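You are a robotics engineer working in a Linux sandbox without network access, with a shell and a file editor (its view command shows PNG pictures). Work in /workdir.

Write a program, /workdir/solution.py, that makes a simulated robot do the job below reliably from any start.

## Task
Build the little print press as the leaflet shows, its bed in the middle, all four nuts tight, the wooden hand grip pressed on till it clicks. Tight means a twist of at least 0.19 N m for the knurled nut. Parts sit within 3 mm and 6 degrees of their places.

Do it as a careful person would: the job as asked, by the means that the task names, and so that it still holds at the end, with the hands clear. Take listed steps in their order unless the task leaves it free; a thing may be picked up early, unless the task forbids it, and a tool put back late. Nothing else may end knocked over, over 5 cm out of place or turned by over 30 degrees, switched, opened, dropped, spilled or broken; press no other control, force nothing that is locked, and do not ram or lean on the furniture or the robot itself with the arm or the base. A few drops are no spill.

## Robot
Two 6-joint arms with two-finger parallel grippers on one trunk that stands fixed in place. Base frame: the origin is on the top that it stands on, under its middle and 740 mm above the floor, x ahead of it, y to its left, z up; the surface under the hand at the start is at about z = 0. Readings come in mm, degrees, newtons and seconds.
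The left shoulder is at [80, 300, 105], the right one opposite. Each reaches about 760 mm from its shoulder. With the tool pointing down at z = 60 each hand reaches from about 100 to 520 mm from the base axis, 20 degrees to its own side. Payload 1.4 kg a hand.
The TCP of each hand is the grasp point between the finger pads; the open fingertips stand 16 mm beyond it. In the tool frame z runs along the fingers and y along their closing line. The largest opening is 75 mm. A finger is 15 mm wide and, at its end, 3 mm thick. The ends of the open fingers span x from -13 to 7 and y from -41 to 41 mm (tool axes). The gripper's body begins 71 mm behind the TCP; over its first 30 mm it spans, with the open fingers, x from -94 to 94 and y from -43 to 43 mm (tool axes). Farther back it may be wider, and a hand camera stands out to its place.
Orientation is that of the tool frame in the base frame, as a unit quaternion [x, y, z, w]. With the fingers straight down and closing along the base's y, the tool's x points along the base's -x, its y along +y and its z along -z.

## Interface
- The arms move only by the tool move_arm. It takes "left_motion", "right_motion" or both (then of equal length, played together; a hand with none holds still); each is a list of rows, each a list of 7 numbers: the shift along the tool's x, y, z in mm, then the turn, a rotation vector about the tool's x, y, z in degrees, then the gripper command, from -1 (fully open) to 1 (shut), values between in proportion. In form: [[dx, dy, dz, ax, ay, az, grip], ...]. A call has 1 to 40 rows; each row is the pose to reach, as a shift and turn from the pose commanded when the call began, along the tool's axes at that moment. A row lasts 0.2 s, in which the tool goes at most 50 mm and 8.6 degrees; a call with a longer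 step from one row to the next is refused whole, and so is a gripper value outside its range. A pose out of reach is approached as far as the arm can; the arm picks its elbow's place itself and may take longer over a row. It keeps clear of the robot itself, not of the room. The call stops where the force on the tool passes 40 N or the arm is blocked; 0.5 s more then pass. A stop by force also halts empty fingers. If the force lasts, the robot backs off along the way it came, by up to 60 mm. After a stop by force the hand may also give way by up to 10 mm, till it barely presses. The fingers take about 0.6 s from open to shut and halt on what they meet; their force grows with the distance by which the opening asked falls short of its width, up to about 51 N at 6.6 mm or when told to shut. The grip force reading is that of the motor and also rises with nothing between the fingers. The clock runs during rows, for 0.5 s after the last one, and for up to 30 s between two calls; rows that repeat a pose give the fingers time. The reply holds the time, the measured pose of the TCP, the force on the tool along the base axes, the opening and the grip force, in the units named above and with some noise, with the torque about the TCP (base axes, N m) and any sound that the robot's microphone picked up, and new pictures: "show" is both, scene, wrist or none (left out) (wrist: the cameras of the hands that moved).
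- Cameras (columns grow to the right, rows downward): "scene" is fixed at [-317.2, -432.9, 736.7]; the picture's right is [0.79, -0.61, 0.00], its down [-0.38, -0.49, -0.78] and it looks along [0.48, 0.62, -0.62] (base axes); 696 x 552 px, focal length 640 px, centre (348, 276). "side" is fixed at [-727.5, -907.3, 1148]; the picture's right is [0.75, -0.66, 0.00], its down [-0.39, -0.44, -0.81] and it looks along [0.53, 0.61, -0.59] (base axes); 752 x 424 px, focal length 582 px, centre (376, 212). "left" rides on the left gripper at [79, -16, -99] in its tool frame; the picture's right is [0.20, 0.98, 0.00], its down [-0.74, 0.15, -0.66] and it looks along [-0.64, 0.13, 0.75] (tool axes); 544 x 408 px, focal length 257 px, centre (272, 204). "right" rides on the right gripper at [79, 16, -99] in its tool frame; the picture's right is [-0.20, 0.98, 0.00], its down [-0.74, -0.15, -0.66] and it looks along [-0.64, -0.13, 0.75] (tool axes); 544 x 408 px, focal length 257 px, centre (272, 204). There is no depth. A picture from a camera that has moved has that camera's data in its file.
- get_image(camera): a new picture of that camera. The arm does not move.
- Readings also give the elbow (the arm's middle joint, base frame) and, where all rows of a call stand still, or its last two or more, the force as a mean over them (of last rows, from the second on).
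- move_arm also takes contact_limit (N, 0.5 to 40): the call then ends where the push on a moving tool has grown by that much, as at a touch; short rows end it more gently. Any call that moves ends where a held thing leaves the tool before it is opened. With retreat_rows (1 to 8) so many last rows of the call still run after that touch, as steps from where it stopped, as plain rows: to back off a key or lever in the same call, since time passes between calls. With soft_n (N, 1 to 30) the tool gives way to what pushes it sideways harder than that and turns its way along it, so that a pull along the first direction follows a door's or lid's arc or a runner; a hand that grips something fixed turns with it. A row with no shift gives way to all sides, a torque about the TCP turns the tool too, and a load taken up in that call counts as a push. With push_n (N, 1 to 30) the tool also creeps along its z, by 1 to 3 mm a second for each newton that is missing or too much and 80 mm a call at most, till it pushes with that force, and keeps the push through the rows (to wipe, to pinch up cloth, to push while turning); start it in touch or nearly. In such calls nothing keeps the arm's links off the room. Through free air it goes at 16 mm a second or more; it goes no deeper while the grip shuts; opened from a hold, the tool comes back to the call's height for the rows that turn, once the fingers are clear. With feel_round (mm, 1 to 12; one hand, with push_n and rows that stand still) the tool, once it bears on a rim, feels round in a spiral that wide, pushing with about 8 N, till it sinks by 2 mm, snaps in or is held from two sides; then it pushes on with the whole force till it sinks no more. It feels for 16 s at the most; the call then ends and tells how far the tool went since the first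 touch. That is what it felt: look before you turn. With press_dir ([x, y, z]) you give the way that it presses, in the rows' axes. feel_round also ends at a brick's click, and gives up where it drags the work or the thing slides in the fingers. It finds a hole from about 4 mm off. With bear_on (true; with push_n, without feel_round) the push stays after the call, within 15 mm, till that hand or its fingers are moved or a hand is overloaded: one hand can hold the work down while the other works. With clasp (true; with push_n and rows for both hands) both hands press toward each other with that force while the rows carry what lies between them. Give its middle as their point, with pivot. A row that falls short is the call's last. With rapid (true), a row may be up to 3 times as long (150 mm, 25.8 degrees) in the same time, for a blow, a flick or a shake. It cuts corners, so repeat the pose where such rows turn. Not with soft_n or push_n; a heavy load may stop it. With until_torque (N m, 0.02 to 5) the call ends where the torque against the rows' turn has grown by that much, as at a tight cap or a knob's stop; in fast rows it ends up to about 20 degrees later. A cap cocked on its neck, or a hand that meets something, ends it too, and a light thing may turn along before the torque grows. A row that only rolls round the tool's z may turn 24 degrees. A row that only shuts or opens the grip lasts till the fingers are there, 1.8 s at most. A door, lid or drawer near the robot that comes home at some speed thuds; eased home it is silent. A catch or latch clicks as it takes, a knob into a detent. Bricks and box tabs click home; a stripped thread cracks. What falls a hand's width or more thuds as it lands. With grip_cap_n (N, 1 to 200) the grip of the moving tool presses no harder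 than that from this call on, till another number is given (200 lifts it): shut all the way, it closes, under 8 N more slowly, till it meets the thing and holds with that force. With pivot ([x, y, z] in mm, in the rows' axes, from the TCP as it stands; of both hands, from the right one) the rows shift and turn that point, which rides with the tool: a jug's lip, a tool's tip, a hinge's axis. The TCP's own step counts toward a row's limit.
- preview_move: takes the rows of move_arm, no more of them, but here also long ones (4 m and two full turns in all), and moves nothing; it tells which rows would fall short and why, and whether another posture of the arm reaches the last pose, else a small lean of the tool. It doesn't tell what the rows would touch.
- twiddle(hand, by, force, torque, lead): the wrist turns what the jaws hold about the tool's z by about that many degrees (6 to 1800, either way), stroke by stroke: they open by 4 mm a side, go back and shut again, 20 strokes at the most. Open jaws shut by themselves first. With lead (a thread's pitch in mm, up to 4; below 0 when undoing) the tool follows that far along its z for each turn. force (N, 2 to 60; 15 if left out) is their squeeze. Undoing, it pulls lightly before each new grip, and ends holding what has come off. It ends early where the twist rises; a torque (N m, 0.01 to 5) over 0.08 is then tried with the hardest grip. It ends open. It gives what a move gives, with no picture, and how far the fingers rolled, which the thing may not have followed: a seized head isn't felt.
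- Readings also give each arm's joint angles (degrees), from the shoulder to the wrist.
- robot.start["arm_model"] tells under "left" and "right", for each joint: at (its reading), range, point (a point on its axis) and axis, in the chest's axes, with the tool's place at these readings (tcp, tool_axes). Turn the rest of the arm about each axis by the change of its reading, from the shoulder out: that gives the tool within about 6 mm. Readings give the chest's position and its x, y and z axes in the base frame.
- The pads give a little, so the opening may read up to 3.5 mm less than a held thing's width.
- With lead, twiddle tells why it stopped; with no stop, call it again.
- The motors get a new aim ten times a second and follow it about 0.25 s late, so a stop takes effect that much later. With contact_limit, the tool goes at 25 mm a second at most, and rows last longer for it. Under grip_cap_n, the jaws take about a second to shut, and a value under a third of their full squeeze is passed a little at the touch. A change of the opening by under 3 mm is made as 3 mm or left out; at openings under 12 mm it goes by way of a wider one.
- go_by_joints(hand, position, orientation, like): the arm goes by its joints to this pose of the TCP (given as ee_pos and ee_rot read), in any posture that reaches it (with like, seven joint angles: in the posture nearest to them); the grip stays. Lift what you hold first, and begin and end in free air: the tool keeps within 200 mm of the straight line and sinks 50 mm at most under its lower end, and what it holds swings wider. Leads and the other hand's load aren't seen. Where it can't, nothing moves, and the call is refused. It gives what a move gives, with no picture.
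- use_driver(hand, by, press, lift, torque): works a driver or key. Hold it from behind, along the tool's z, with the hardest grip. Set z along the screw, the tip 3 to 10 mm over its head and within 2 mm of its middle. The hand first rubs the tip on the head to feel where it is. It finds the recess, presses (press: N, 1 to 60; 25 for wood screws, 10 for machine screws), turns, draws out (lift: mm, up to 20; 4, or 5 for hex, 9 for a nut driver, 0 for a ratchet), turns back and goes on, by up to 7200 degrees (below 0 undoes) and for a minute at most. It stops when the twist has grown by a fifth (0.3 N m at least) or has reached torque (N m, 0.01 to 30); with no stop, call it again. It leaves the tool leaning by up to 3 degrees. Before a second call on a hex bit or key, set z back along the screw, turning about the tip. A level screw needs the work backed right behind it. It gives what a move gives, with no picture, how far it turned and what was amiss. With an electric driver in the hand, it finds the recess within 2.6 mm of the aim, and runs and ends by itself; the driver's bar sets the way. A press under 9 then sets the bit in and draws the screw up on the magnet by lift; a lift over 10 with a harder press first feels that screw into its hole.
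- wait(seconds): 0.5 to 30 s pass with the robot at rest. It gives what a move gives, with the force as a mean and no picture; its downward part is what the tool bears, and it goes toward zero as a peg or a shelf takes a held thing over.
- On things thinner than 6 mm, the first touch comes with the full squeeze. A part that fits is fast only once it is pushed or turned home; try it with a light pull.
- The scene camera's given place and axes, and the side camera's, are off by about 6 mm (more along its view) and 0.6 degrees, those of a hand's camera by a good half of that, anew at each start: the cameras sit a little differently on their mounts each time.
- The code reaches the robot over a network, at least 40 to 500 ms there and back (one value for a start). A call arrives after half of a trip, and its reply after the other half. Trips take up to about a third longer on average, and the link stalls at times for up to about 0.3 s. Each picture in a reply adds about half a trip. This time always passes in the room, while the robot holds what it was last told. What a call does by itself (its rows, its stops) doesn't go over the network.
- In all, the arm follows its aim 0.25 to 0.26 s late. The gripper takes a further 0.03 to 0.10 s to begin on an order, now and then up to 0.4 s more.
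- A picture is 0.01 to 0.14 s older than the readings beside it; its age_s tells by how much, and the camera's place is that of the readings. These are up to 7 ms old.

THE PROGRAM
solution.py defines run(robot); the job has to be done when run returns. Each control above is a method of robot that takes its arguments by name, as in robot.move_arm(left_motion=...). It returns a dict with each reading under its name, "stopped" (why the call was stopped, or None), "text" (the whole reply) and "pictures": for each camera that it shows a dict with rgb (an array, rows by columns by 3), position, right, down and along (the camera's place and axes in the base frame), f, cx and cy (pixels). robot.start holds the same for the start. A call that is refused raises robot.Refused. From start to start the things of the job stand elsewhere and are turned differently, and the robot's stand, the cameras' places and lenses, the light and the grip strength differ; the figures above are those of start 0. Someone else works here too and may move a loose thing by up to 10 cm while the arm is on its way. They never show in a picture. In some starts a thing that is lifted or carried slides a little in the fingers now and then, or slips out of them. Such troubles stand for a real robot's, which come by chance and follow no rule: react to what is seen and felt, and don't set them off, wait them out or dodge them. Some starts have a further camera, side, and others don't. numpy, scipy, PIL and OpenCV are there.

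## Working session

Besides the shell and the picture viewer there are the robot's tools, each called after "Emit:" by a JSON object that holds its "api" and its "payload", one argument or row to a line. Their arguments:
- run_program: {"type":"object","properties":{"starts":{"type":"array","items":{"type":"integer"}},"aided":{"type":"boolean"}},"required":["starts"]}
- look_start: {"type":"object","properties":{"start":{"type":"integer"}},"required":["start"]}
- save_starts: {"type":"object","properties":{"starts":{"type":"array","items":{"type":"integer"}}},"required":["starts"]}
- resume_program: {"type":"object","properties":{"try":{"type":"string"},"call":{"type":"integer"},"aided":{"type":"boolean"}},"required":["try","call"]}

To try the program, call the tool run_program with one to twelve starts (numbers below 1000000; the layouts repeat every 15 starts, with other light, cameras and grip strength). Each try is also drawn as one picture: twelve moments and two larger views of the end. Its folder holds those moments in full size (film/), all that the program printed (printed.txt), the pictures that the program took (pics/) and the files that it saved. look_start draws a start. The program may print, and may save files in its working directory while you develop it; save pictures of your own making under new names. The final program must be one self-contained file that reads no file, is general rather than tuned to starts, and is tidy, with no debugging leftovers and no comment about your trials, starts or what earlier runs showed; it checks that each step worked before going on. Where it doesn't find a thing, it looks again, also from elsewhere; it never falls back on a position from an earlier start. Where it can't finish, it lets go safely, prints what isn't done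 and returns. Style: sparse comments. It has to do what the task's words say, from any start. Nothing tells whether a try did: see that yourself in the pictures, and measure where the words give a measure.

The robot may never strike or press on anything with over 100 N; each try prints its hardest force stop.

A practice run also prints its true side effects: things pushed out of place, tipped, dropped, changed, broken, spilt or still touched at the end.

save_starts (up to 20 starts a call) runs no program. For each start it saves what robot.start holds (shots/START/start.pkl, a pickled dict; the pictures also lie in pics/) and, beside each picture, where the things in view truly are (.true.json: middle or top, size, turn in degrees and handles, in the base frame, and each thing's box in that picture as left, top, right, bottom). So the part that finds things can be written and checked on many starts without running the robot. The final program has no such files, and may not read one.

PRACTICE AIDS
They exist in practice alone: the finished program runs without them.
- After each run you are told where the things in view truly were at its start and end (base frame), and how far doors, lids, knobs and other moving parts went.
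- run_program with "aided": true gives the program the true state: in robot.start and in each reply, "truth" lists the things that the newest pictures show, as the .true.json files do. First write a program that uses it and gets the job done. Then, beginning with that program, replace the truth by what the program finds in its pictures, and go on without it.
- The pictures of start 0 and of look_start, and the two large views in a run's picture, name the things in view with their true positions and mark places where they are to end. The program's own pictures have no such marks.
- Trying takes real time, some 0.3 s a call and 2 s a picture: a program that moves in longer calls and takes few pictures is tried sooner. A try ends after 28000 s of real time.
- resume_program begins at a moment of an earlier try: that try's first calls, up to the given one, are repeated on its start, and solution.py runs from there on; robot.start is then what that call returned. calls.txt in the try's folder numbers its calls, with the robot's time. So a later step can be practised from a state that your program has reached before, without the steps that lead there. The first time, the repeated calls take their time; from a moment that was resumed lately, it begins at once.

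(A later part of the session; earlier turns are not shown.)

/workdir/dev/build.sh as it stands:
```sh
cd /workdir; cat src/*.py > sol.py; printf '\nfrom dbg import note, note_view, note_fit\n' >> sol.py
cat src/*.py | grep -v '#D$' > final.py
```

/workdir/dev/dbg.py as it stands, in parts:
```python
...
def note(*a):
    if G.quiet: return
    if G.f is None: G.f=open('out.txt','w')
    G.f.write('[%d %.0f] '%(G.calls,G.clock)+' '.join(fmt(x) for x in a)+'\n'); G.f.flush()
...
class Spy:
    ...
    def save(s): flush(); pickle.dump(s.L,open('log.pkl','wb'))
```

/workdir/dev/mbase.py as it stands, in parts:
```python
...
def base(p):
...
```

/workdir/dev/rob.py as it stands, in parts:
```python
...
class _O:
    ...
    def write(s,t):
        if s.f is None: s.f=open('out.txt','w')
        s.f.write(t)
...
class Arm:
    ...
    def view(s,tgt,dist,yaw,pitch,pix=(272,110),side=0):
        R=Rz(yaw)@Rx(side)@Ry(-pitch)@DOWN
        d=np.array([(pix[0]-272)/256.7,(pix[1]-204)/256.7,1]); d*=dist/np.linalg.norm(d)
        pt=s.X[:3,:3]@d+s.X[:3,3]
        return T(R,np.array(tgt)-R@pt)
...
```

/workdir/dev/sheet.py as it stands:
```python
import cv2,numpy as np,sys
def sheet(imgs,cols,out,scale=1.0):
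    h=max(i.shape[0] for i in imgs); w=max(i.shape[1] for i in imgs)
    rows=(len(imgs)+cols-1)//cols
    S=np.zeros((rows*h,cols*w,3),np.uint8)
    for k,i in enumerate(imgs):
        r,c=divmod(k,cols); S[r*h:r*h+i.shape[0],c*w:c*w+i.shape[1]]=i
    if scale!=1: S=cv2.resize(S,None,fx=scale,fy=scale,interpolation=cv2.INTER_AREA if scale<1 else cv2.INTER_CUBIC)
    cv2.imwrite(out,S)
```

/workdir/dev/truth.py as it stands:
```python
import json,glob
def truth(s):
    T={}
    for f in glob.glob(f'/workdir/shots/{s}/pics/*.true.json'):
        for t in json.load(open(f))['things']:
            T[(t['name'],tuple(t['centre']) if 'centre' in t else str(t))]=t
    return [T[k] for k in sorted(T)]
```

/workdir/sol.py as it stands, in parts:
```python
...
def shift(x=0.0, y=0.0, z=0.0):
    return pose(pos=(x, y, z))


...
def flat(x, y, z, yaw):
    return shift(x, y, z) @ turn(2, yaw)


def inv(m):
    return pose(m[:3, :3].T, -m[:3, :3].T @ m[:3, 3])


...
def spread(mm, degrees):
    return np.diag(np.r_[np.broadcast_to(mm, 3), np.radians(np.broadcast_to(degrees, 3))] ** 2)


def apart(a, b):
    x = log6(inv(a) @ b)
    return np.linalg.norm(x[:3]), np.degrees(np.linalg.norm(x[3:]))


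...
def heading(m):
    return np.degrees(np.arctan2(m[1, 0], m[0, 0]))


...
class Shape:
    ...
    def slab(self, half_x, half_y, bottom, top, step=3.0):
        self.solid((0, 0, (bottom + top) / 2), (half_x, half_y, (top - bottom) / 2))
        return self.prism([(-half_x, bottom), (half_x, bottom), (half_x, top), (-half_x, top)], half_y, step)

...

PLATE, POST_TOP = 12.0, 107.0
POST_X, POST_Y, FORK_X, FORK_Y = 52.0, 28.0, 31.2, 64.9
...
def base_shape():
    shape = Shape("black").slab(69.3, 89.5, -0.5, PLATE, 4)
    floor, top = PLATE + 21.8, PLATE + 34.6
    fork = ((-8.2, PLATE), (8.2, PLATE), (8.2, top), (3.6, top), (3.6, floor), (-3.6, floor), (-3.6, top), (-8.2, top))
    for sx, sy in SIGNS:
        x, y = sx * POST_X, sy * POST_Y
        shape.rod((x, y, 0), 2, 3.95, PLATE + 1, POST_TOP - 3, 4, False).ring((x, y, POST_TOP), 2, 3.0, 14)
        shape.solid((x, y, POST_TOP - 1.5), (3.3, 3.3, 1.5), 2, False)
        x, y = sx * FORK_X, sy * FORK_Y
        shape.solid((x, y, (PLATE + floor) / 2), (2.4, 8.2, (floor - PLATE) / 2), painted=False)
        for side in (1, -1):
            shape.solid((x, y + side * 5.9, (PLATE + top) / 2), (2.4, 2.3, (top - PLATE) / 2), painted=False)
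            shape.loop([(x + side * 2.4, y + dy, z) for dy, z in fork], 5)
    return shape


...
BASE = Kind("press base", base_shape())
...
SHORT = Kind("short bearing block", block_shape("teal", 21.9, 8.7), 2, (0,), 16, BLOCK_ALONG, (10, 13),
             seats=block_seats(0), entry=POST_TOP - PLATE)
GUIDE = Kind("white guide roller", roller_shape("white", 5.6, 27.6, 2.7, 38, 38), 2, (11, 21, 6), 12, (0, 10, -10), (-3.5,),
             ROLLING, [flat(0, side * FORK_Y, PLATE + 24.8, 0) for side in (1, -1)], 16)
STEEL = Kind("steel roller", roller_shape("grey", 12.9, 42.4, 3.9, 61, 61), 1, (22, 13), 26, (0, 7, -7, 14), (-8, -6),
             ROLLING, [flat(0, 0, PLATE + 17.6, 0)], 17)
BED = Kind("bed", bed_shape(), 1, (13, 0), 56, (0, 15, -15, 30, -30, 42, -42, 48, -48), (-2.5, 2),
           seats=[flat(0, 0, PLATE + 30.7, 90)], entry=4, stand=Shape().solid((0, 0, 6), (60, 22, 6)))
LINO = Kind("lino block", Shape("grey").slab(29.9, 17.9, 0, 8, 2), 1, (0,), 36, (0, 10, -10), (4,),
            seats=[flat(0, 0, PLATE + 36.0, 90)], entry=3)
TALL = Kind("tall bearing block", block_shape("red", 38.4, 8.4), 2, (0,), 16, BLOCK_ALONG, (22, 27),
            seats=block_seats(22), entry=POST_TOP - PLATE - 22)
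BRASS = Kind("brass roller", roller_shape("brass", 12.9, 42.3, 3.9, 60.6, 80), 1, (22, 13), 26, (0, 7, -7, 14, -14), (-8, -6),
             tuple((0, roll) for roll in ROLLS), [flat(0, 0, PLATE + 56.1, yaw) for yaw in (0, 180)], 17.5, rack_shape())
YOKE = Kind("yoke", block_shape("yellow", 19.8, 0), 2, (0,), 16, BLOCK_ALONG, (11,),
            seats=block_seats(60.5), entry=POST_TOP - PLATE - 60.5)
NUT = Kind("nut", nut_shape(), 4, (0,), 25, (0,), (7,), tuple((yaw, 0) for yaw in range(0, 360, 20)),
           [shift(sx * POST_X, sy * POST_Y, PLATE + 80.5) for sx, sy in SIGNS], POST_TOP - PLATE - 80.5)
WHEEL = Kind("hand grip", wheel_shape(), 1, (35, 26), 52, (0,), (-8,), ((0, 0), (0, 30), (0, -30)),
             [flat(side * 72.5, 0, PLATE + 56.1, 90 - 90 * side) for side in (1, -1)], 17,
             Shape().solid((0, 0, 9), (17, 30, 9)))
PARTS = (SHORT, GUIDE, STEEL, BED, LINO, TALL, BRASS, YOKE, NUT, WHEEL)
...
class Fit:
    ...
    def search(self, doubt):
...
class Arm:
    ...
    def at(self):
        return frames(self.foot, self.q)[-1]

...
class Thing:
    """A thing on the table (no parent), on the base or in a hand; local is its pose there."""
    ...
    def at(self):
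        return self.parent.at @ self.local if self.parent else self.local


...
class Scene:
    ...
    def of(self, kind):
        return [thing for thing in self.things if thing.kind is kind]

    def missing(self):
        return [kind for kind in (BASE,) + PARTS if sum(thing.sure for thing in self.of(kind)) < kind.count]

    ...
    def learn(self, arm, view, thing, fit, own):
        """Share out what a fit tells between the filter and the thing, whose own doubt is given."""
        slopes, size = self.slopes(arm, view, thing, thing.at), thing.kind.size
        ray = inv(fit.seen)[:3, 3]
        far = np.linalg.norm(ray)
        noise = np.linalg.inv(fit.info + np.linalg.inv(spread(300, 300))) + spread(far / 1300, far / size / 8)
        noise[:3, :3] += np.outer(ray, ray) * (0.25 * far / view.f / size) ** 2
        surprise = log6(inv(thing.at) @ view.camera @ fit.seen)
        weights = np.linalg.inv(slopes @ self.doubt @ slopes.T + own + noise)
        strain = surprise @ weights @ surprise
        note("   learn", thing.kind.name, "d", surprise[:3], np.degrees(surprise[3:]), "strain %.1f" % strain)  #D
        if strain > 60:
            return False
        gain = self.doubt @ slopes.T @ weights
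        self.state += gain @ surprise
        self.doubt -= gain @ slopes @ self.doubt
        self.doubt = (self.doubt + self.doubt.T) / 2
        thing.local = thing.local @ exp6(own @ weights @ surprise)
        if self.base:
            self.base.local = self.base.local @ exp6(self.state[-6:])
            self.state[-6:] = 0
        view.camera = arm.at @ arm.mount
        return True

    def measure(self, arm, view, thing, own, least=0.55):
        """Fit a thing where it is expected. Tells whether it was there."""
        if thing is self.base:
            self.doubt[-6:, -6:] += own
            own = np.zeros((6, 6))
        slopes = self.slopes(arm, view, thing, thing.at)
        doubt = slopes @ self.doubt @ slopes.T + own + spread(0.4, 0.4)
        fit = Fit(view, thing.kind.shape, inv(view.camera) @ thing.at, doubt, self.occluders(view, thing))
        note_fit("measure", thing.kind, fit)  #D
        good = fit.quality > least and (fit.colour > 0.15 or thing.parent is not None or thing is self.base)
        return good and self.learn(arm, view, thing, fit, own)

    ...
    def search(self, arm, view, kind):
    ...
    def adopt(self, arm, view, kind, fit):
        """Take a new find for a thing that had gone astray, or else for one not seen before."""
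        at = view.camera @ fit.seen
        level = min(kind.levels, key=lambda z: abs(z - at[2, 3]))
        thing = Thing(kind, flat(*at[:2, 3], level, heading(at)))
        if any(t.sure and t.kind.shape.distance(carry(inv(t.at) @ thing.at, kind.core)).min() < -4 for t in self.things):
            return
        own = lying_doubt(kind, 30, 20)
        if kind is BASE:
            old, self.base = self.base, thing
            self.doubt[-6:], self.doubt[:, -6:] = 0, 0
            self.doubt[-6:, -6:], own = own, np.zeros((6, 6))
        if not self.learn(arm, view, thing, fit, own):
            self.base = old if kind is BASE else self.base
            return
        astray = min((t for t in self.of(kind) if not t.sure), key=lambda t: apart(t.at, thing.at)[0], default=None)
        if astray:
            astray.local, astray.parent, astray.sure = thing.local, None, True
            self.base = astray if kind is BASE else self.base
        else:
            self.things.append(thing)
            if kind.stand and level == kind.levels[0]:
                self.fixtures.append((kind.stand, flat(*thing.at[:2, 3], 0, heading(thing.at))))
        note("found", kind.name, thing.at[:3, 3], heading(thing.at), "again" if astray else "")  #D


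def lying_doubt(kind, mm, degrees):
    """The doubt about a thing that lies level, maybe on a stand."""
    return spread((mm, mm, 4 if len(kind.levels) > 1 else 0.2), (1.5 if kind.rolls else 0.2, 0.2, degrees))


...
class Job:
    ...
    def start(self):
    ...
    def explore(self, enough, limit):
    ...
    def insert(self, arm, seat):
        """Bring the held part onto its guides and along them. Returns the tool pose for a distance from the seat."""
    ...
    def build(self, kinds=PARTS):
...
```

```bash
cd /workdir; grep -v "anew\|learn" runs/011_start0/out.txt | cut -c1-190 | head -150
```

```text
[2 2] calibrate left 0.86 [ 1.93  0.75 -4.16]
[5 6] calibrate right 0.86 [ 5.81  1.12 -2.14]
[9 14] view 1 left tcp [315.   80.7 177.1] gap 74.90 q [-19.  12.  -0.  76. -33. -62.]
[9 14] found press base [218.63 171.38  -0.  ] 144.25 
[9 14] found white guide roller [356.15  -3.85   0.52] 90.53 
[9 14] found nut [158.55  20.51  -0.01] 0.17 
[12 19] view 2 left tcp [195.8   -7.32 188.58] gap 74.90 q [-47.   0.   9.  66. -27. -87.]
[12 19] found brass roller [287.03 -22.58  10.13] -87.71 
[12 19] found nut [138.55 -94.18   0.01] -0.32 
[15 24] view 3 left tcp [232.35 188.54 178.97] gap 74.90 q [-20. -24.  22.  74.  -4. -57.]
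[15 24]    measure press base q 0.85 c 0.88 s 0.76 [227.2 171.9   4.9] yaw 144.4 far 272
[15 24] found short bearing block [424.58 360.92  -0.03] 19.32 
[19 32] view 4 right tcp [ 263.  -222.3  168.7] gap 74.90 q [ 31. -14.  17.  76. -21.  35.]
[23 38] view 5 left tcp [301.27 289.86 170.54] gap 74.90 q [  5. -10.  12.  73.  -1. -47.]
[23 38]    measure short bearing block q 0.92 c 0.94 s 1.00 [425.  361.9  -0.2] yaw 19.2 far 343
[23 38] found short bearing block [458.24 521.71  -0.  ] 63.32 
[23 38] found tall bearing block [254.42 356.3   -0.03] 7.19 
[23 38] found tall bearing block [208.21 543.73  -0.02] 117.36 
[23 38] found yoke [240.26 445.72   0.01] 71.25 
[26 43] view 6 left tcp [269.56 496.13 166.89] gap 74.90 q [44. -1.  4. 67. -2. -5.]
[26 43]    measure short bearing block q 0.95 c 0.98 s 0.91 [454.9 524.6  -0.3] yaw 63.2 far 358
[26 43]    measure tall bearing block q 0.95 c 0.76 s 1.00 [206.5 544.5   1.4] yaw 117.3 far 272
[26 43] found bed [354.43 514.26  12.85] 90.49 
[29 48] view 7 left tcp [ 99.29 464.26 186.66] gap 74.90 q [ 71. -31.  22.  74.  -1.  21.]
[29 48]    measure bed q 0.84 c 0.99 s 0.90 [361.1 517.7   8.2] yaw 90.2 far 418
[29 48]    measure tall bearing block q 0.94 c 0.95 s 1.00 [203.3 543.5   1.6] yaw 117.7 far 339
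[29 48]    measure yoke q 0.97 c 1.00 s 1.00 [236.3 445.8  -0.2] yaw 71.5 far 318
[32 53] view 8 left tcp [330.77 562.88 193.24] gap 74.90 q [ 33.  12. -12.  63.  23.  -0.]
[32 53]    measure short bearing block q 0.98 c 0.89 s 0.90 [455.1 522.9   0.3] yaw 63.3 far 303
[32 53] found yoke [296.18 672.95   0.03] 111.41 
[35 58] view 9 left tcp [ 66.01 643.26 188.4 ] gap 74.90 q [ 81.  10. -11.  70.  10.  18.]
[38 64] view 10 left tcp [451.74 441.18 185.61] gap 74.90 q [15.  8. -3. 50. -3. 63.]
[38 64]    measure short bearing block q 0.98 c 0.80 s 1.00 [423.6 362.   -0.7] yaw 18.7 far 277
[41 71] view 11 left tcp [121.29 165.52 164.22] gap 74.90 q [-84. -34.  29.  75.   8.  28.]
[41 71]    measure press base q 0.89 c 0.98 s 0.58 [214.7 174.8   0.6] yaw 143.1 far 271
[41 71]    measure brass roller q 0.80 c 0.92 s 0.85 [277.4 -16.5  18.1] yaw -89.6 far 392
[45 84] view 12 left tcp [203.65 394.62 169.94] gap 74.90 q [ 24. -38.  30.  73.  22. -73.]
[45 84]    measure tall bearing block q 0.96 c 0.96 s 1.00 [206.2 545.4   0.1] yaw 118.1 far 343
[45 84]    measure yoke q 0.86 c 1.00 s 0.96 [239.5 446.2   0.4] yaw 72.1 far 274
[48 89] view 13 left tcp [363.19 208.13 202.9 ] gap 74.90 q [ -4. -14.  17.  51. -13. -57.]
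[51 95] view 14 left tcp [210.2  665.35 169.75] gap 74.90 q [ 64.  14. -11.  61.  -4.  43.]
[51 95]    measure yoke q 0.95 c 0.98 s 1.00 [291.8 676.8   3. ] yaw 111.5 far 292
[54 103] view 15 left tcp [365.79 350.5  172.4 ] gap 74.90 q [-15.   2.  12.  71.  32.  84.]
[54 103]    measure short bearing block q 0.96 c 0.96 s 1.00 [424.  361.   -1.1] yaw 19.5 far 305
[54 103]    measure tall bearing block q 1.00 c 0.80 s 0.90 [255.9 354.9  -1.3] yaw 7.7 far 307
[54 103]    measure yoke q 0.97 c 0.96 s 1.00 [240.3 444.1  -0. ] yaw 71.9 far 319
[57 110] view 16 left tcp [ -7.07 574.17 177.63] gap 74.90 q [ 82. -15.  23.  60.  23.  78.]
[57 110] found lino block [ 87.5  474.88   0.01] 85.85 
[57 110] THING press base [217.71 176.55   0.26] 143.63 True
[57 110] THING white guide roller [356.15  -3.85   0.52] 90.53 True
[57 110] THING nut [158.55  20.51  -0.01] 0.17 True
[57 110] THING brass roller [281.34 -18.22  16.05] -89.30 True
[57 110] THING nut [138.55 -94.18   0.01] -0.32 True
[57 110] THING short bearing block [425.38 361.08  -0.03] 19.57 True
[57 110] THING short bearing block [456.24 521.79  -0.01] 63.25 True
[57 110] THING tall bearing block [255.24 355.37  -0.05] 7.66 True
[57 110] THING tall bearing block [206.01 544.24   0.01] 118.12 True
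[57 110] THING yoke [239.78 444.64   0.01] 71.89 True
[57 110] THING bed [357.32 515.56   6.99] 90.07 True
[57 110] THING yoke [294.06 673.86   0.05] 111.26 True
[57 110] THING lino block [ 87.5  474.88   0.01] 85.85 True
[57 110] PLAN short bearing block left cost 2.69 from [425.38 361.08  -0.03] to [259.67 145.68  11.85] grip [-1.39  0.   29.89] 8.00 True
[60 117] view 17 left tcp [414.84 357.38 100.9 ] gap 74.90 q [  9.  21.  -7.  64.   1. -10.]
[60 117]    measure short bearing block q 0.92 c 0.88 s 1.00 [423.8 361.4  -2. ] yaw 19.5 far 212
[60 117]    measure bed q 0.88 c 1.00 s 0.80 [354.7 509.9  12.5] yaw 90.8 far 265
[63 122] grip short bearing block gap 15.60 off [-0.28 -0.59  0.61]
[67 132] view 18 left tcp [262.29 146.55 154.  ] gap 15.60 q [-42.  -3.   9.  80.  -9.  84.]
[67 132]    measure press base q 0.93 c 0.96 s 0.55 [216.3 176.9   0.6] yaw 143.4 far 257
[67 132]    measure short bearing block q 0.82 c 0.77 s 0.58 [260.8 144.3 124.2] yaw -125.4 far 147
[70 134] view 19 left tcp [261.38 147.32 142.25] gap 15.60 q [-42.  -4.  13.  77.  -9.  84.]
[70 134]    measure press base q 0.92 c 0.97 s 0.52 [217.9 176.5   0.5] yaw 143.4 far 246
[70 134]    measure short bearing block q 0.80 c 0.79 s 0.57 [259.3 145.4 112.4] yaw -125.9 far 147
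[75 140] peck short bearing block miss 0.28 through True dist 88.93 aim 89.00 [ 0.5 -0.2  0.3]
[77 146]   stop left stopped in row 4 (left hand): the force on the tool changed by as much as was asked; the commanded pose now lies on the row's line, as far along as the tool got [-1.5  0
[77 146] down short bearing block -0.43 [-1.5  0.2 -0.2]
[82 154] view 20 left tcp [261.55 147.47 151.99] gap 74.90 q [-42.  -5.  12.  78.  -8.  85.]
[82 154]    measure press base q 0.93 c 0.94 s 0.66 [217.3 176.6   0.2] yaw 143.5 far 255
[82 154]    measure short bearing block q 0.92 c 0.78 s 0.52 [260.1 145.3  10.8] yaw -126.4 far 244
[82 154] inspect short bearing block True [-0.38  0.69 -0.85] [ 0.38 -0.03  0.07]
[82 154] PLAN short bearing block left cost 0.11 from [456.24 521.79  -0.01] to [310.  90.   0.] grip [-2.59  0.   27.4 ] 15.00 False
[86 167] view 21 left tcp [447.55 501.04  97.04] gap 74.90 q [ 27.  34. -25.  65.   8. -35.]
[86 167]    measure short bearing block q 0.89 c 0.97 s 1.00 [454.  525.6  -0. ] yaw 63.8 far 211
[90 173] grip short bearing block gap 15.60 off [-0.44  0.54  1.06]
[94 181] view 22 left tcp [306.11  92.09  63.53] gap 15.60 q [-41.  11.  14.  57.  14. -70.]
[94 181]    measure short bearing block q 0.94 c 0.76 s 0.56 [307.8  93.2  37.5] yaw 29.4 far 142
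[96 185]   stop left stopped in row 7 (left hand): the force on the tool changed by as much as was asked; the commanded pose now lies on the row's line, as far along as the tool got [0.4 0.7
[99 189] PLAN short bearing block right cost 2.58 from [310.43  90.34   0.  ] to [175.66 207.21  12.44] grip [-22.43   0.    27.08] 40.00 True
[103 198] view 23 right tcp [250.6  55.7  82.2] gap 74.90 q [ 68.   9.  20.  28. -23.  31.]
[103 198]    measure short bearing block q 0.88 c 0.84 s 1.00 [320.1  97.1   6.6] yaw 30.1 far 225
[103 198]    measure brass roller q 0.90 c 0.94 s 0.81 [277.8 -14.4  23. ] yaw -89.2 far 168
[106 204] grip short bearing block gap 15.20 off [-0.77 -0.08  0.5 ]
[110 211] view 24 right tcp [162.66 189.82 153.63] gap 15.20 q [ 82.  28. -22.  47. -17.  23.]
[110 211]    measure press base q 0.85 c 0.75 s 0.53 [224.3 178.7   9.8] yaw 144.5 far 237
[110 211]    measure short bearing block q 0.97 c 0.90 s 0.43 [169.3 208.8 118.8] yaw 53.0 far 151
[113 213] view 25 right tcp [164.87 188.42 136.06] gap 15.20 q [ 81.  27. -18.  43. -17.  21.]
[113 213]    measure press base q 0.92 c 0.97 s 0.48 [219.3 175.9   1.4] yaw 143.4 far 225
[113 213]    measure short bearing block q 0.98 c 0.86 s 0.45 [176.4 206.6 109.8] yaw 53.8 far 151
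[118 219] peck short bearing block miss 0.65 through True dist 91.56 aim 89.00 [0.3 0.8 0.2]
[122 224] peck short bearing block miss 0.61 through True dist 89.55 aim 89.00 [0.6 1.6 0.1]
[124 230]   stop right stopped in row 4 (right hand): the force on the tool changed by as much as was asked; the commanded pose now lies on the row's line, as far along as the tool got [-0.4
[124 230] down short bearing block -0.47 [-0.4 -0.6  1.6]
[129 237] view 26 right tcp [162.4  188.21 148.53] gap 74.90 q [ 81.  27. -21.  46. -16.  22.]
[129 237]    measure press base q 0.93 c 0.94 s 0.51 [217.2 176.2   0.2] yaw 143.9 far 236
[129 237]    measure short bearing block q 0.86 c 0.98 s 0.24 [176.2 206.6  13.2] yaw 53.7 far 217
[129 237] inspect short bearing block True [ 0.12 -0.51  0.34] [ 0.53  0.15 -0.04]
[129 237] TROUBLE no way to take the white guide roller to its place
[129 237] TROUBLE no way to take the white guide roller to its place
[129 237] TROUBLE no way to take the white guide roller to its place
[129 237] TROUBLE no way to take the white guide roller to its place
[129 237] TROUBLE no way to take the white guide roller to its place
[129 237] TROUBLE no way to take the white guide roller to its place
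[129 237] TROUBLE no way to take the white guide roller to its place
[129 237] TROUBLE no way to take the white guide roller to its place
[129 237] TROUBLE no way to take the white guide roller to its place
[129 237] TROUBLE no way to take the white guide roller to its place
[129 237] TROUBLE no way to take the white guide roller to its place
[129 237] TROUBLE no way to take the white guide roller to its place
[129 237] TROUBLE no way to take the white guide roller to its place
[129 237] TROUBLE no way to take the white guide roller to its place
[129 237] TROUBLE no way to take the white guide roller to its place
[129 237] TROUBLE no way to take the white guide roller to its place
[129 237] Traceback (most recent call last):
  File "solution.py", line 9, in run
    job.build(PARTS[:8])
    ~~~~~~~~~^^^^^^^^^^^
  File "/workdir/sol.py", line 1476, in build
    raise Trouble(f"the {kind.name} could not be fitted")
sol.Trouble: the white guide roller could not be fitted
```

```bash
cd /workdir; grep  "anew\|view " runs/011_start0/out.txt | cut -c1-150 | head -90; cat > dev/vs.py <<'E'
import sys,cv2; sys.path.insert(0,'/workdir/dev')
from sheet import sheet
import glob
run=glob.glob(f'/workdir/runs/{sys.argv[1]}*')[0]; ns=sys.argv[2].split(','); sc=float(sys.argv[3]) if len(sys.argv)>3 else .6
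ims=[]
for n in ns:
    im=cv2.imread(f'{run}/views/{int(n):03d}.jpg'); cv2.putText(im,n,(5,30),0,1,(0,255,0),2)
    if len(sys.argv)>4:
        a,b,c,d=map(int,sys.argv[4].split(',')); im=im[b:d,a:c]
    ims.append(im)
sheet(ims,min(len(ims),2 if len(ims)<5 else 3),'/workdir/v/a.png',sc)
E
python dev/vs.py 011 1,2,4,11 .6
```

```text
[9 14] view 1 left tcp [315.   80.7 177.1] gap 74.90 q [-19.  12.  -0.  76. -33. -62.]
[9 14]    anew press base q 0.80 c 0.95 s 0.64 [231.8 162.8  -1.4] yaw 143.3 far 317
[9 14]    anew press base q 0.10 c 0.08 s 0.88 [192.4 155.1 -19.2] yaw 23.9 far 341
[9 14]    anew press base q 0.80 c 0.95 s 0.64 [231.8 162.8  -1.4] yaw 143.3 far 317
[9 14]    anew press base q 0.25 c 0.55 s 0.86 [199.5 156.2 -24.1] yaw 52.4 far 344
[9 14]    anew press base q 0.80 c 0.98 s 0.64 [231.7 162.8  -1.5] yaw 143.3 far 317
[9 14]    anew press base q 0.25 c 0.52 s 0.83 [200.2 156.8 -19.9] yaw 53.2 far 340
[9 14]    anew white guide roller q 0.43 c 0.81 s 1.00 [213.8 -24.3  -6.6] yaw 93.0 far 326
[9 14]    anew white guide roller q 0.75 c 0.81 s 1.00 [356.9  -4.1  -2.2] yaw 90.2 far 314
[9 14]    anew white guide roller q 0.92 c 0.91 s 0.65 [393.9 -25.   -2.4] yaw 91.1 far 331
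[9 14]    anew steel roller q 0.49 c 0.36 s 0.78 [222.6 -21.8   9.5] yaw 90.9 far 308
[9 14]    anew steel roller q 0.46 c 0.34 s 0.78 [398.3 -14.6   7.4] yaw 92.7 far 320
[9 14]    anew nut q 0.97 c 0.93 s 1.00 [158.2  19.3  -4. ] yaw 0.2 far 331
[12 19] view 2 left tcp [195.8   -7.32 188.58] gap 74.90 q [-47.   0.   9.  66. -27. -87.]
[12 19]    anew white guide roller q 0.54 c 0.35 s 0.72 [263.3 -45.5  74.5] yaw 91.1 far 254
[12 19]    anew brass roller q 0.68 c 0.89 s 0.86 [284.4 -18.3   6. ] yaw 92.2 far 325
[12 19]    anew brass roller q 0.72 c 0.89 s 0.81 [284.1 -18.3   6.6] yaw -87.8 far 324
[12 19]    anew nut q 0.90 c 0.86 s 1.00 [139.7 -95.4   4.7] yaw -0.3 far 317
[12 19]    anew hand grip q 0.55 c 0.84 s 1.00 [ 238.1 -178.7   36.4] yaw 88.5 far 325
[12 19]    anew hand grip q 0.58 c 0.84 s 1.00 [ 238.2 -178.9   36. ] yaw -91.5 far 325
[12 19]    anew hand grip q 0.55 c 0.84 s 1.00 [ 238.1 -178.6   36.5] yaw 88.4 far 324
[12 19]    anew hand grip q 0.59 c 0.84 s 1.00 [ 238.2 -178.9   36.1] yaw -91.6 far 325
[15 24] view 3 left tcp [232.35 188.54 178.97] gap 74.90 q [-20. -24.  22.  74.  -4. -57.]
[15 24]    anew short bearing block q 0.91 c 0.93 s 1.00 [426.4 362.5  -4.1] yaw 19.4 far 440
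[15 24]    anew white guide roller q 0.83 c 0.97 s 0.68 [426.9 -36.7 -24.9] yaw 89.4 far 438
[15 24]    anew steel roller q 0.34 c 0.37 s 0.64 [408.4 -23.6 -16.5] yaw 89.1 far 415
[15 24]    anew yoke q 0.99 c 0.96 s 0.73 [240.9 446.   -2.8] yaw 71.7 far 410
[19 32] view 4 right tcp [ 263.  -222.3  168.7] gap 74.90 q [ 31. -14.  17.  76. -21.  35.]
[23 38] view 5 left tcp [301.27 289.86 170.54] gap 74.90 q [  5. -10.  12.  73.  -1. -47.]
[23 38]    anew short bearing block q 0.94 c 0.91 s 1.00 [459.  522.6  -0.4] yaw 63.3 far 451
[23 38]    anew white guide roller q 0.59 c 0.74 s 0.55 [517.6 401.1  11.9] yaw 25.2 far 408
[23 38]    anew steel roller q 0.55 c 0.52 s 0.35 [505.3 391.2  -3.1] yaw 24.4 far 405
[23 38]    anew bed q 0.68 c 0.98 s 0.53 [355.2 511.5  15.2] yaw 90.1 far 395
[23 38]    anew tall bearing block q 0.95 c 0.97 s 1.00 [255.  356.7  -1.3] yaw 7.3 far 292
[23 38]    anew tall bearing block q 0.94 c 0.93 s 1.00 [207.9 544.7  -1.5] yaw 117.5 far 419
[23 38]    anew yoke q 0.96 c 0.98 s 1.00 [240.3 445.6   0.2] yaw 71.2 far 343
[26 43] view 6 left tcp [269.56 496.13 166.89] gap 74.90 q [44. -1.  4. 67. -2. -5.]
[26 43]    anew bed q 0.87 c 0.99 s 0.99 [355.1 514.7  12.7] yaw 90.6 far 285
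[29 48] view 7 left tcp [ 99.29 464.26 186.66] gap 74.90 q [ 71. -31.  22.  74.  -1.  21.]
[29 48]    anew lino block q 1.00 c 0.99 s 0.48 [ 88.4 476.5  -1.4] yaw 84.8 far 274
[32 53] view 8 left tcp [330.77 562.88 193.24] gap 74.90 q [ 33.  12. -12.  63.  23.  -0.]
[32 53]    anew yoke q 0.96 c 0.97 s 1.00 [295.8 672.9   2.6] yaw 111.3 far 316
[35 58] view 9 left tcp [ 66.01 643.26 188.4 ] gap 74.90 q [ 81.  10. -11.  70.  10.  18.]
[38 64] view 10 left tcp [451.74 441.18 185.61] gap 74.90 q [15.  8. -3. 50. -3. 63.]
[41 71] view 11 left tcp [121.29 165.52 164.22] gap 74.90 q [-84. -34.  29.  75.   8.  28.]
[45 84] view 12 left tcp [203.65 394.62 169.94] gap 74.90 q [ 24. -38.  30.  73.  22. -73.]
[45 84]    anew lino block q 0.74 c 0.98 s 1.00 [ 71.7 499.  -23.6] yaw 84.2 far 360
[48 89] view 13 left tcp [363.19 208.13 202.9 ] gap 74.90 q [ -4. -14.  17.  51. -13. -57.]
[51 95] view 14 left tcp [210.2  665.35 169.75] gap 74.90 q [ 64.  14. -11.  61.  -4.  43.]
[54 103] view 15 left tcp [365.79 350.5  172.4 ] gap 74.90 q [-15.   2.  12.  71.  32.  84.]
[54 103]    anew steel roller q 0.38 c 0.39 s 0.78 [684.5 478.2  37.9] yaw 92.4 far 441
[57 110] view 16 left tcp [ -7.07 574.17 177.63] gap 74.90 q [ 82. -15.  23.  60.  23.  78.]
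[57 110]    anew steel roller q 0.74 c 0.90 s 0.24 [248.4 835.4  22. ] yaw 0.4 far 507
[57 110]    anew lino block q 0.98 c 0.93 s 0.81 [ 87.1 477.3   1.5] yaw 86.0 far 308
[57 110]    anew hand grip q 0.31 c 0.25 s 0.68 [-119.6  577.5   21. ] yaw 4.8 far 274
[57 110]    anew hand grip q 0.34 c 0.28 s 0.60 [-117.7  574.6   29.6] yaw -178.4 far 264
[57 110]    anew hand grip q 0.16 c 0.03 s 0.76 [-114.6  578.6   18.5] yaw 30.4 far 275
[57 110]    anew hand grip q 0.13 c 0.06 s 0.68 [-110.5  579.7   41.2] yaw -157.1 far 253
[60 117] view 17 left tcp [414.84 357.38 100.9 ] gap 74.90 q [  9.  21.  -7.  64.   1. -10.]
[60 117]    anew steel roller q 0.26 c 0.40 s 1.00 [708.6 555.9  18.5] yaw 92.7 far 476
[67 132] view 18 left tcp [262.29 146.55 154.  ] gap 15.60 q [-42.  -3.   9.  80.  -9.  84.]
[70 134] view 19 left tcp [261.38 147.32 142.25] gap 15.60 q [-42.  -4.  13.  77.  -9.  84.]
[82 154] view 20 left tcp [261.55 147.47 151.99] gap 74.90 q [-42.  -5.  12.  78.  -8.  85.]
[86 167] view 21 left tcp [447.55 501.04  97.04] gap 74.90 q [ 27.  34. -25.  65.   8. -35.]
[94 181] view 22 left tcp [306.11  92.09  63.53] gap 15.60 q [-41.  11.  14.  57.  14. -70.]
[103 198] view 23 right tcp [250.6  55.7  82.2] gap 74.90 q [ 68.   9.  20.  28. -23.  31.]
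[103 198]    anew white guide roller q 0.27 c 0.53 s 0.93 [263.6 -26.8 -10.3] yaw 93.1 far 175
[103 198]    anew white guide roller q 0.75 c 0.80 s 0.73 [375.6 -11.9   2.5] yaw 80.8 far 261
[103 198]    anew steel roller q 0.58 c 0.12 s 0.71 [231.5 -13.7  38.4] yaw 95.7 far 118
[103 198]    anew hand grip q 0.27 c 0.04 s 0.66 [194.1  45.4  44.8] yaw 157.5 far 95
[103 198]    anew hand grip q 0.23 c 0.04 s 0.80 [197.6  46.2  47.2] yaw -16.4 far 97
[103 198]    anew hand grip q 0.32 c 0.16 s 0.80 [199.2  46.2  37.2] yaw 9.6 far 104
[103 198]    anew hand grip q 0.24 c 0.17 s 0.72 [203.3  47.5  31.6] yaw -170.0 far 111
[110 211] view 24 right tcp [162.66 189.82 153.63] gap 15.20 q [ 82.  28. -22.  47. -17.  23.]
[113 213] view 25 right tcp [164.87 188.42 136.06] gap 15.20 q [ 81.  27. -18.  43. -17.  21.]
[129 237] view 26 right tcp [162.4  188.21 148.53] gap 74.90 q [ 81.  27. -21.  46. -16.  22.]
```

View /workdir/v/a.png

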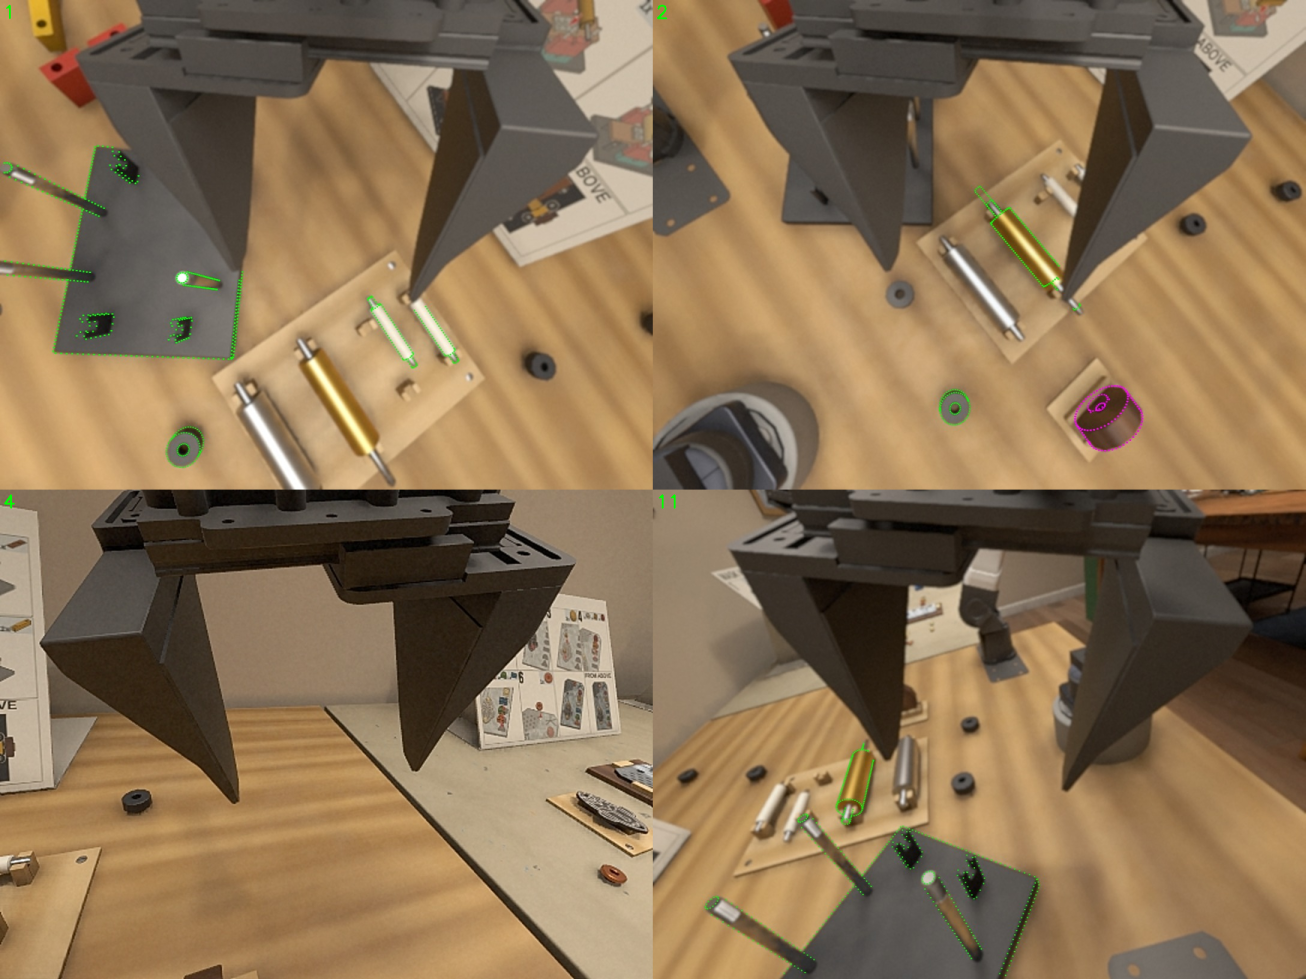

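```bash
cd /workdir; python dev/vs.py 011 2,23 1.3 400,220,900,800
```

```text
(no output)
```

View /workdir/v/a.png

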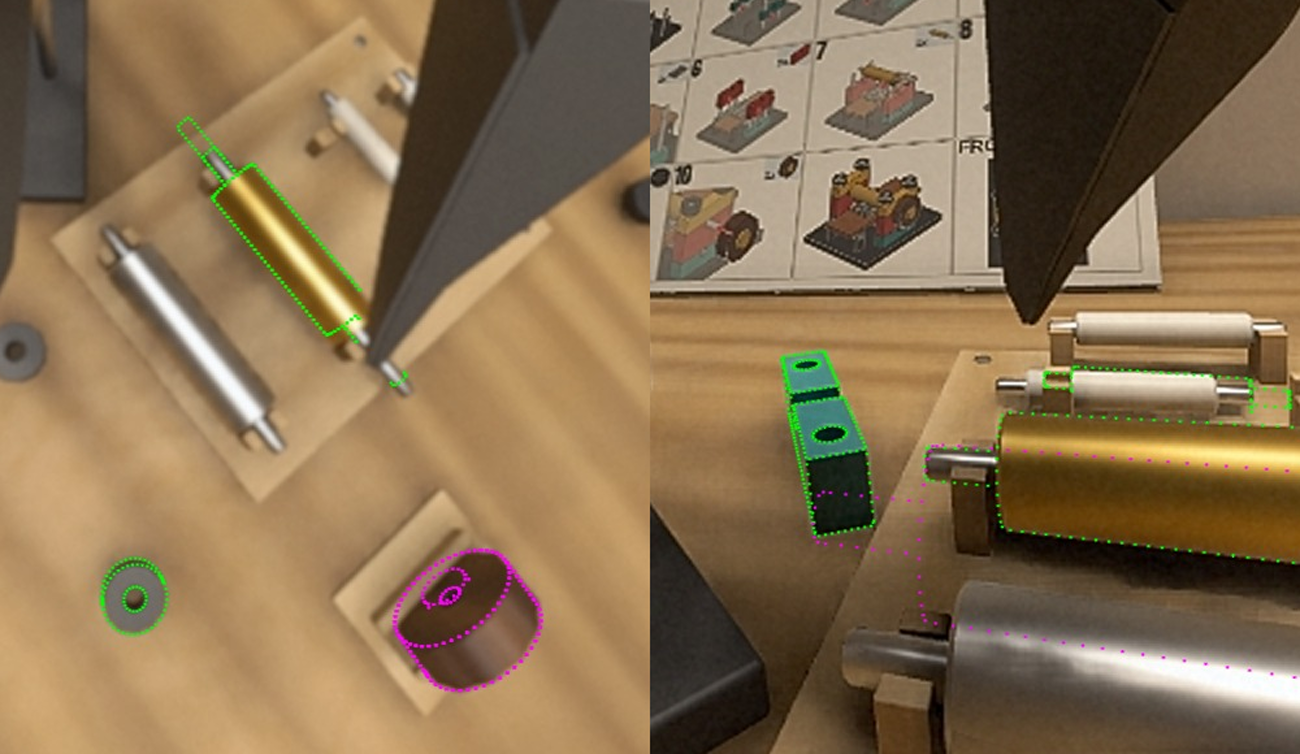

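```bash
cd /workdir; python - <<'E'
import re
def sub(f,a,b,n=1):
    s=open(f).read(); assert s.count(a)>=1,(f,a); open(f,'w').write(s.replace(a,b) if n==0 else s.replace(a,b,n))
sub('src/b_parts.py','PLATE, POST_TOP = 12.0, 107.0','PLATE, POST_TOP = 14.0, 109.0')
sub('src/b_parts.py','slab(69.3, 89.5, -0.5, PLATE, 4)','slab(69.3, 89.5, 1.5, PLATE, 4)')
sub('src/f_scene.py','''        slopes, size = self.slopes(arm, view, thing, thing.at), thing.kind.size
        ray = inv(fit.seen)[:3, 3]
        far = np.linalg.norm(ray)
''','''        ray, size = inv(fit.seen)[:3, 3], thing.kind.size
        far = np.linalg.norm(ray)
        if thing.parent is None and len(thing.kind.levels) > 1:
            thing.local = likely_level(view, thing, view.camera @ fit.seen, far)
        slopes = self.slopes(arm, view, thing, thing.at)
''')
sub('src/f_scene.py','(0.25 * far / view.f / size) ** 2','(0.25 * far / view.f / size + 0.008 * thing.kind.rolls) ** 2')
sub('src/f_scene.py','''        doubt = slopes @ self.doubt @ slopes.T + own + spread(0.4, 0.4)
''','''        doubt = slopes @ self.doubt @ slopes.T + own + spread(0.4, 0.4)
        if thing.parent is None:
            ray = (inv(thing.at) @ view.camera)[:3, 3]
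            doubt[:3, :3] += np.outer(ray, ray) * (np.ptp(thing.kind.levels) / 2 / ray[2]) ** 2
''')
sub('src/f_scene.py','''        level = min(kind.levels, key=lambda z: abs(z - at[2, 3]))
        thing = Thing(kind, flat(*at[:2, 3], level, heading(at)))
''','''        thing = Thing(kind, flat(*at[:2, 3], kind.levels[0], heading(at)))
''')
sub('src/f_scene.py','if kind.stand and level == kind.levels[0]:','if kind.stand and abs(thing.at[2, 3] - kind.levels[0]) < 3:')
sub('src/f_scene.py','''    """The doubt about a thing that lies level, maybe on a stand."""
    return spread((mm, mm, 4 if len(kind.levels) > 1 else 0.2), (1.5 if kind.rolls else 0.2, 0.2, degrees))
''','''    return spread((mm, mm, 0.8 if len(kind.levels) > 1 else 0.2), (1.5 if kind.rolls else 0.2, 0.2, degrees))


def likely_level(view, thing, seen_at, far):
    """The thing's pose, moved along the line of sight to the level that suits its apparent size."""
    here, eye = thing.local[:3, 3], view.camera[:3, 3]
    level = min(thing.kind.levels, key=lambda z: abs(z - seen_at[2, 3]) - (far / 130) ** 2 * (abs(z - here[2]) < 2.5))
    return shift(*((here - eye) * (level - here[2]) / (here[2] - eye[2]))) @ thing.local
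''')
sub('src/b_parts.py','(11, 21, 6), 12','(21, 11, 6), 12')
E
cat > dev/seed.py <<'E'
import os,re,dbg
from sol import *
from truth import truth
NAME={'press base':BASE,'short bearing block':SHORT,'tall bearing block':TALL,'yoke':YOKE,'plain steel roller':STEEL,'brass drive roller':BRASS,'white guide roller':GUIDE,'press bed':BED,'lino block':LINO,'knurled nut':NUT}
def start_no(): return int(re.search(r'start(\d+)',os.getcwd()).group(1))
def true_things(s):
    out=[]
    for t in truth(s%15):
        k=NAME[t['name']]; x,y,z=t['centre']; yaw=t['yaw']+(0 if k is BASE else 90)
        if k in(STEEL,BRASS,GUIDE): yaw=-90
        else: z=t['foot_top_z'][0]
        if k is BASE: z=0
        if k is BRASS: y+=9.5; br=(x,y)
        out.append(Thing(k,flat(x,y,z,yaw)))
    out.append(Thing(WHEEL,flat(br[0]-44,br[1]-160,35,-90)))
    return out
def fill(sc):
    for t in true_things(start_no()):
        if not any(apart(t.at,o.at)[0]<(25 if t.kind in(NUT,GUIDE) else 45) for o in sc.of(t.kind)) and len(sc.of(t.kind))<t.kind.count:
            t.local=shift(*(sc.base.at[:2,3]-[b for b in true_things(start_no()) if b.kind is BASE][0].at[:2,3]))@t.local
            sc.things.append(t); dbg.note('SEEDED',t.kind.name,t.at[:3,3])
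            if t.kind.stand: sc.fixtures.append((t.kind.stand,flat(*t.at[:2,3],0,heading(t.at))))
E
cat > solution.py <<'E'
import sys; sys.path[:0]=['/workdir','/workdir/dev']
import traceback, dbg, seed
from sol import *
def run(robot):
    spy=dbg.Spy(robot)
    try:
        job=Job(spy); job.start(); job.explore(lambda:not job.scene.missing(),8)
        for t in job.scene.things: dbg.note('THING',t.kind.name,t.at[:3,3],heading(t.at),t.sure)
        seed.fill(job.scene)
        job.build(PARTS[:8])
    except Exception:
        dbg.note(traceback.format_exc()); print(traceback.format_exc()[-100:])
    finally: spy.save()
E
sh dev/build.sh
```

```text
(no output)
```

Emit:
{"api": "run_program", "payload": {
  "starts": [0,2,3]
}}

```text
start 0: the program ran to its end; ended at 498 s after 277 calls; force stops 0; side effects: none; picture: runs/012_start0/film.png
truly, at the start (base frame, mm): press base middle [228.0, 177.0, 55.0], turned -38.0 degrees; short bearing block middle [472.0, 516.0, 11.0], turned -27.0 degrees; short bearing block middle [438.0, 357.0, 11.0], turned 109.0 degrees; tall bearing block middle [223.0, 540.0, 19.0], turned 27.0 degrees; tall bearing block middle [268.0, 354.0, 19.0], turned 97.0 degrees; yoke middle [313.0, 669.0, 10.0], turned -159.0 degrees; yoke middle [255.0, 443.0, 10.0], turned -19.0 degrees; plain steel roller middle [225.0, -15.0, 22.0], turned 90.0 degrees; brass drive roller middle [285.0, -25.0, 22.0], turned 90.0 degrees; white guide roller middle [358.0, 1.0, 11.0], turned 54.0 degrees; white guide roller middle [390.0, -15.0, 21.0], turned 90.0 degrees; press bed middle [370.0, 510.0, 17.0], turned 0.0 degrees; lino block middle [106.0, 473.0, 4.0], turned -6.0 degrees; knurled nut middle [143.0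, -82.0, 8.0], turned 162.0 degrees; knurled nut middle [461.0, -111.0, 8.0], turned -164.0 degrees; knurled nut middle [164.0, 27.0, 8.0], turned -164.0 degrees
truly, at the end (base frame, mm): press base middle [228.0, 177.0, 55.0], turned -38.0 degrees; short bearing block middle [187.0, 209.0, 25.0], turned 143.0 degrees; short bearing block middle [269.0, 145.0, 25.0], turned -38.0 degrees; tall bearing block middle [223.0, 540.0, 19.0], turned 27.0 degrees; tall bearing block middle [268.0, 354.0, 19.0], turned 97.0 degrees; yoke middle [313.0, 669.0, 10.0], turned -159.0 degrees; yoke middle [255.0, 443.0, 10.0], turned -19.0 degrees; plain steel roller middle [225.0, -15.0, 22.0], turned 90.0 degrees; brass drive roller middle [285.0, -25.0, 22.0], turned 90.0 degrees; white guide roller middle [358.0, 1.0, 11.0], turned 54.0 degrees; white guide roller middle [186.0, 127.0, 47.0], turned 177.0 degrees; press bed middle [370.0, 510.0, 17.0], turned 0.0 degrees; lino block middle [106.0, 473.0, 4.0], turned -6.0 degrees; knurled nut middle [600.0, -161.0, 8.0], turned -23.0 degrees; knurled nut middle [143.0, -82.0, 8.0], turned 162.0 degrees; knurled nut middle [461.0, -111.0, 8.0], turned -164.0 degrees
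ble(f"the {kind.name} could not be fitted")
sol.Trouble: the white guide roller could not be fitted

start 2: the program ran to its end; ended at 1553 s after 725 calls; force stops 0; side effects: none; picture: runs/012_start2/film.png
truly, at the start (base frame, mm): press base middle [348.0, 7.0, 55.0], turned -84.0 degrees; short bearing block middle [142.0, 121.0, 11.0], turned -83.0 degrees; short bearing block middle [321.0, -106.0, 11.0], turned 81.0 degrees; tall bearing block middle [248.0, 306.0, 19.0], turned -124.0 degrees; tall bearing block middle [315.0, 122.0, 19.0], turned -95.0 degrees; yoke middle [219.0, 409.0, 10.0], turned 36.0 degrees; yoke middle [515.0, 278.0, 10.0], turned 132.0 degrees; plain steel roller middle [225.0, -215.0, 22.0], turned 90.0 degrees; brass drive roller middle [285.0, -225.0, 22.0], turned 90.0 degrees; white guide roller middle [325.0, -235.0, 11.0], turned 163.0 degrees; white guide roller middle [360.0, -217.0, 11.0], turned 8.0 degrees; press bed middle [370.0, 310.0, 17.0], turned 0.0 degrees; lino block middle [174.0, 189.0, 4.0], turned 144.0 degrees; knurled nut middle [422.0, -299.0, 8.0], turned -39.0 degrees; knurled nut middle [310.0, -467.0, 8.0], turned -163.0 degrees; knurled nut middle [414.0, -490.0, 8.0], turned 64.0 degrees
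truly, at the end (base frame, mm): press base middle [348.0, 7.0, 55.0], turned -84.0 degrees; short bearing block middle [353.0, -44.0, 25.0], turned 96.0 degrees; short bearing block middle [314.0, -119.0, 8.0], turned -100.0 degrees; tall bearing block middle [248.0, 306.0, 19.0], turned -124.0 degrees; tall bearing block middle [315.0, 122.0, 19.0], turned -95.0 degrees; yoke middle [219.0, 409.0, 10.0], turned 36.0 degrees; yoke middle [515.0, 278.0, 10.0], turned 132.0 degrees; plain steel roller middle [225.0, -215.0, 22.0], turned 90.0 degrees; brass drive roller middle [285.0, -225.0, 22.0], turned 90.0 degrees; white guide roller middle [325.0, -235.0, 11.0], turned 163.0 degrees; white guide roller middle [360.0, -217.0, 11.0], turned 8.0 degrees; press bed middle [370.0, 310.0, 17.0], turned 0.0 degrees; lino block middle [174.0, 189.0, 4.0], turned 144.0 degrees; knurled nut middle [422.0, -299.0, 8.0], turned -39.0 degrees; knurled nut middle [310.0, -467.0, 8.0], turned -163.0 degrees; knurled nut middle [414.0, -490.0, 8.0], turned 64.0 degrees
le(f"the {kind.name} could not be fitted")
sol.Trouble: the short bearing block could not be fitted

start 3: the program ran to its end; ended at 368 s after 204 calls; force stops 0; side effects: pp idler1 is still touched; picture: runs/012_start3/film.png
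truly, at the start (base frame, mm): press base middle [330.0, 34.0, 55.0], turned -3.0 degrees; short bearing block middle [178.0, 31.0, 11.0], turned -22.0 degrees; short bearing block middle [465.0, 311.0, 11.0], turned -144.0 degrees; tall bearing block middle [272.0, 474.0, 19.0], turned 133.0 degrees; tall bearing block middle [455.0, 40.0, 19.0], turned -180.0 degrees; yoke middle [172.0, 271.0, 10.0], turned 127.0 degrees; yoke middle [169.0, 438.0, 10.0], turned 156.0 degrees; plain steel roller middle [225.0, -215.0, 22.0], turned 90.0 degrees; brass drive roller middle [285.0, -225.0, 22.0], turned 90.0 degrees; white guide roller middle [361.0, -203.0, 11.0], turned 42.0 degrees; white guide roller middle [390.0, -215.0, 21.0], turned 90.0 degrees; press bed middle [370.0, 310.0, 17.0], turned 0.0 degrees; lino block middle [143.0, 128.0, 4.0], turned 167.0 degrees; knurled nut middle [443.0, -386.0, 8.0], turned 100.0 degrees; knurled nut middle [387.0, -328.0, 8.0], turned -69.0 degrees; knurled nut middle [168.0, -147.0, 8.0], turned 129.0 degrees
truly, at the end (base frame, mm): press base middle [330.0, 34.0, 55.0], turned -3.0 degrees; short bearing block middle [279.0, 37.0, 25.0], turned -3.0 degrees; short bearing block middle [383.0, 32.0, 25.0], turned 177.0 degrees; tall bearing block middle [272.0, 474.0, 19.0], turned 133.0 degrees; tall bearing block middle [455.0, 40.0, 19.0], turned -180.0 degrees; yoke middle [172.0, 271.0, 10.0], turned 127.0 degrees; yoke middle [169.0, 438.0, 10.0], turned 156.0 degrees; plain steel roller middle [225.0, -215.0, 22.0], turned 90.0 degrees; brass drive roller middle [285.0, -225.0, 22.0], turned 90.0 degrees; white guide roller middle [361.0, -203.0, 11.0], turned 42.0 degrees; white guide roller middle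 [330.0, -32.0, 55.0], turned -9.0 degrees; press bed middle [370.0, 310.0, 17.0], turned 0.0 degrees; lino block middle [143.0, 128.0, 4.0], turned 167.0 degrees; knurled nut middle [443.0, -386.0, 8.0], turned 100.0 degrees; knurled nut middle [387.0, -328.0, 8.0], turned -69.0 degrees; knurled nut middle [168.0, -147.0, 8.0], turned 129.0 degrees
name} does not go onto its guides")
sol.Trouble: the white guide roller does not go onto its guides
```

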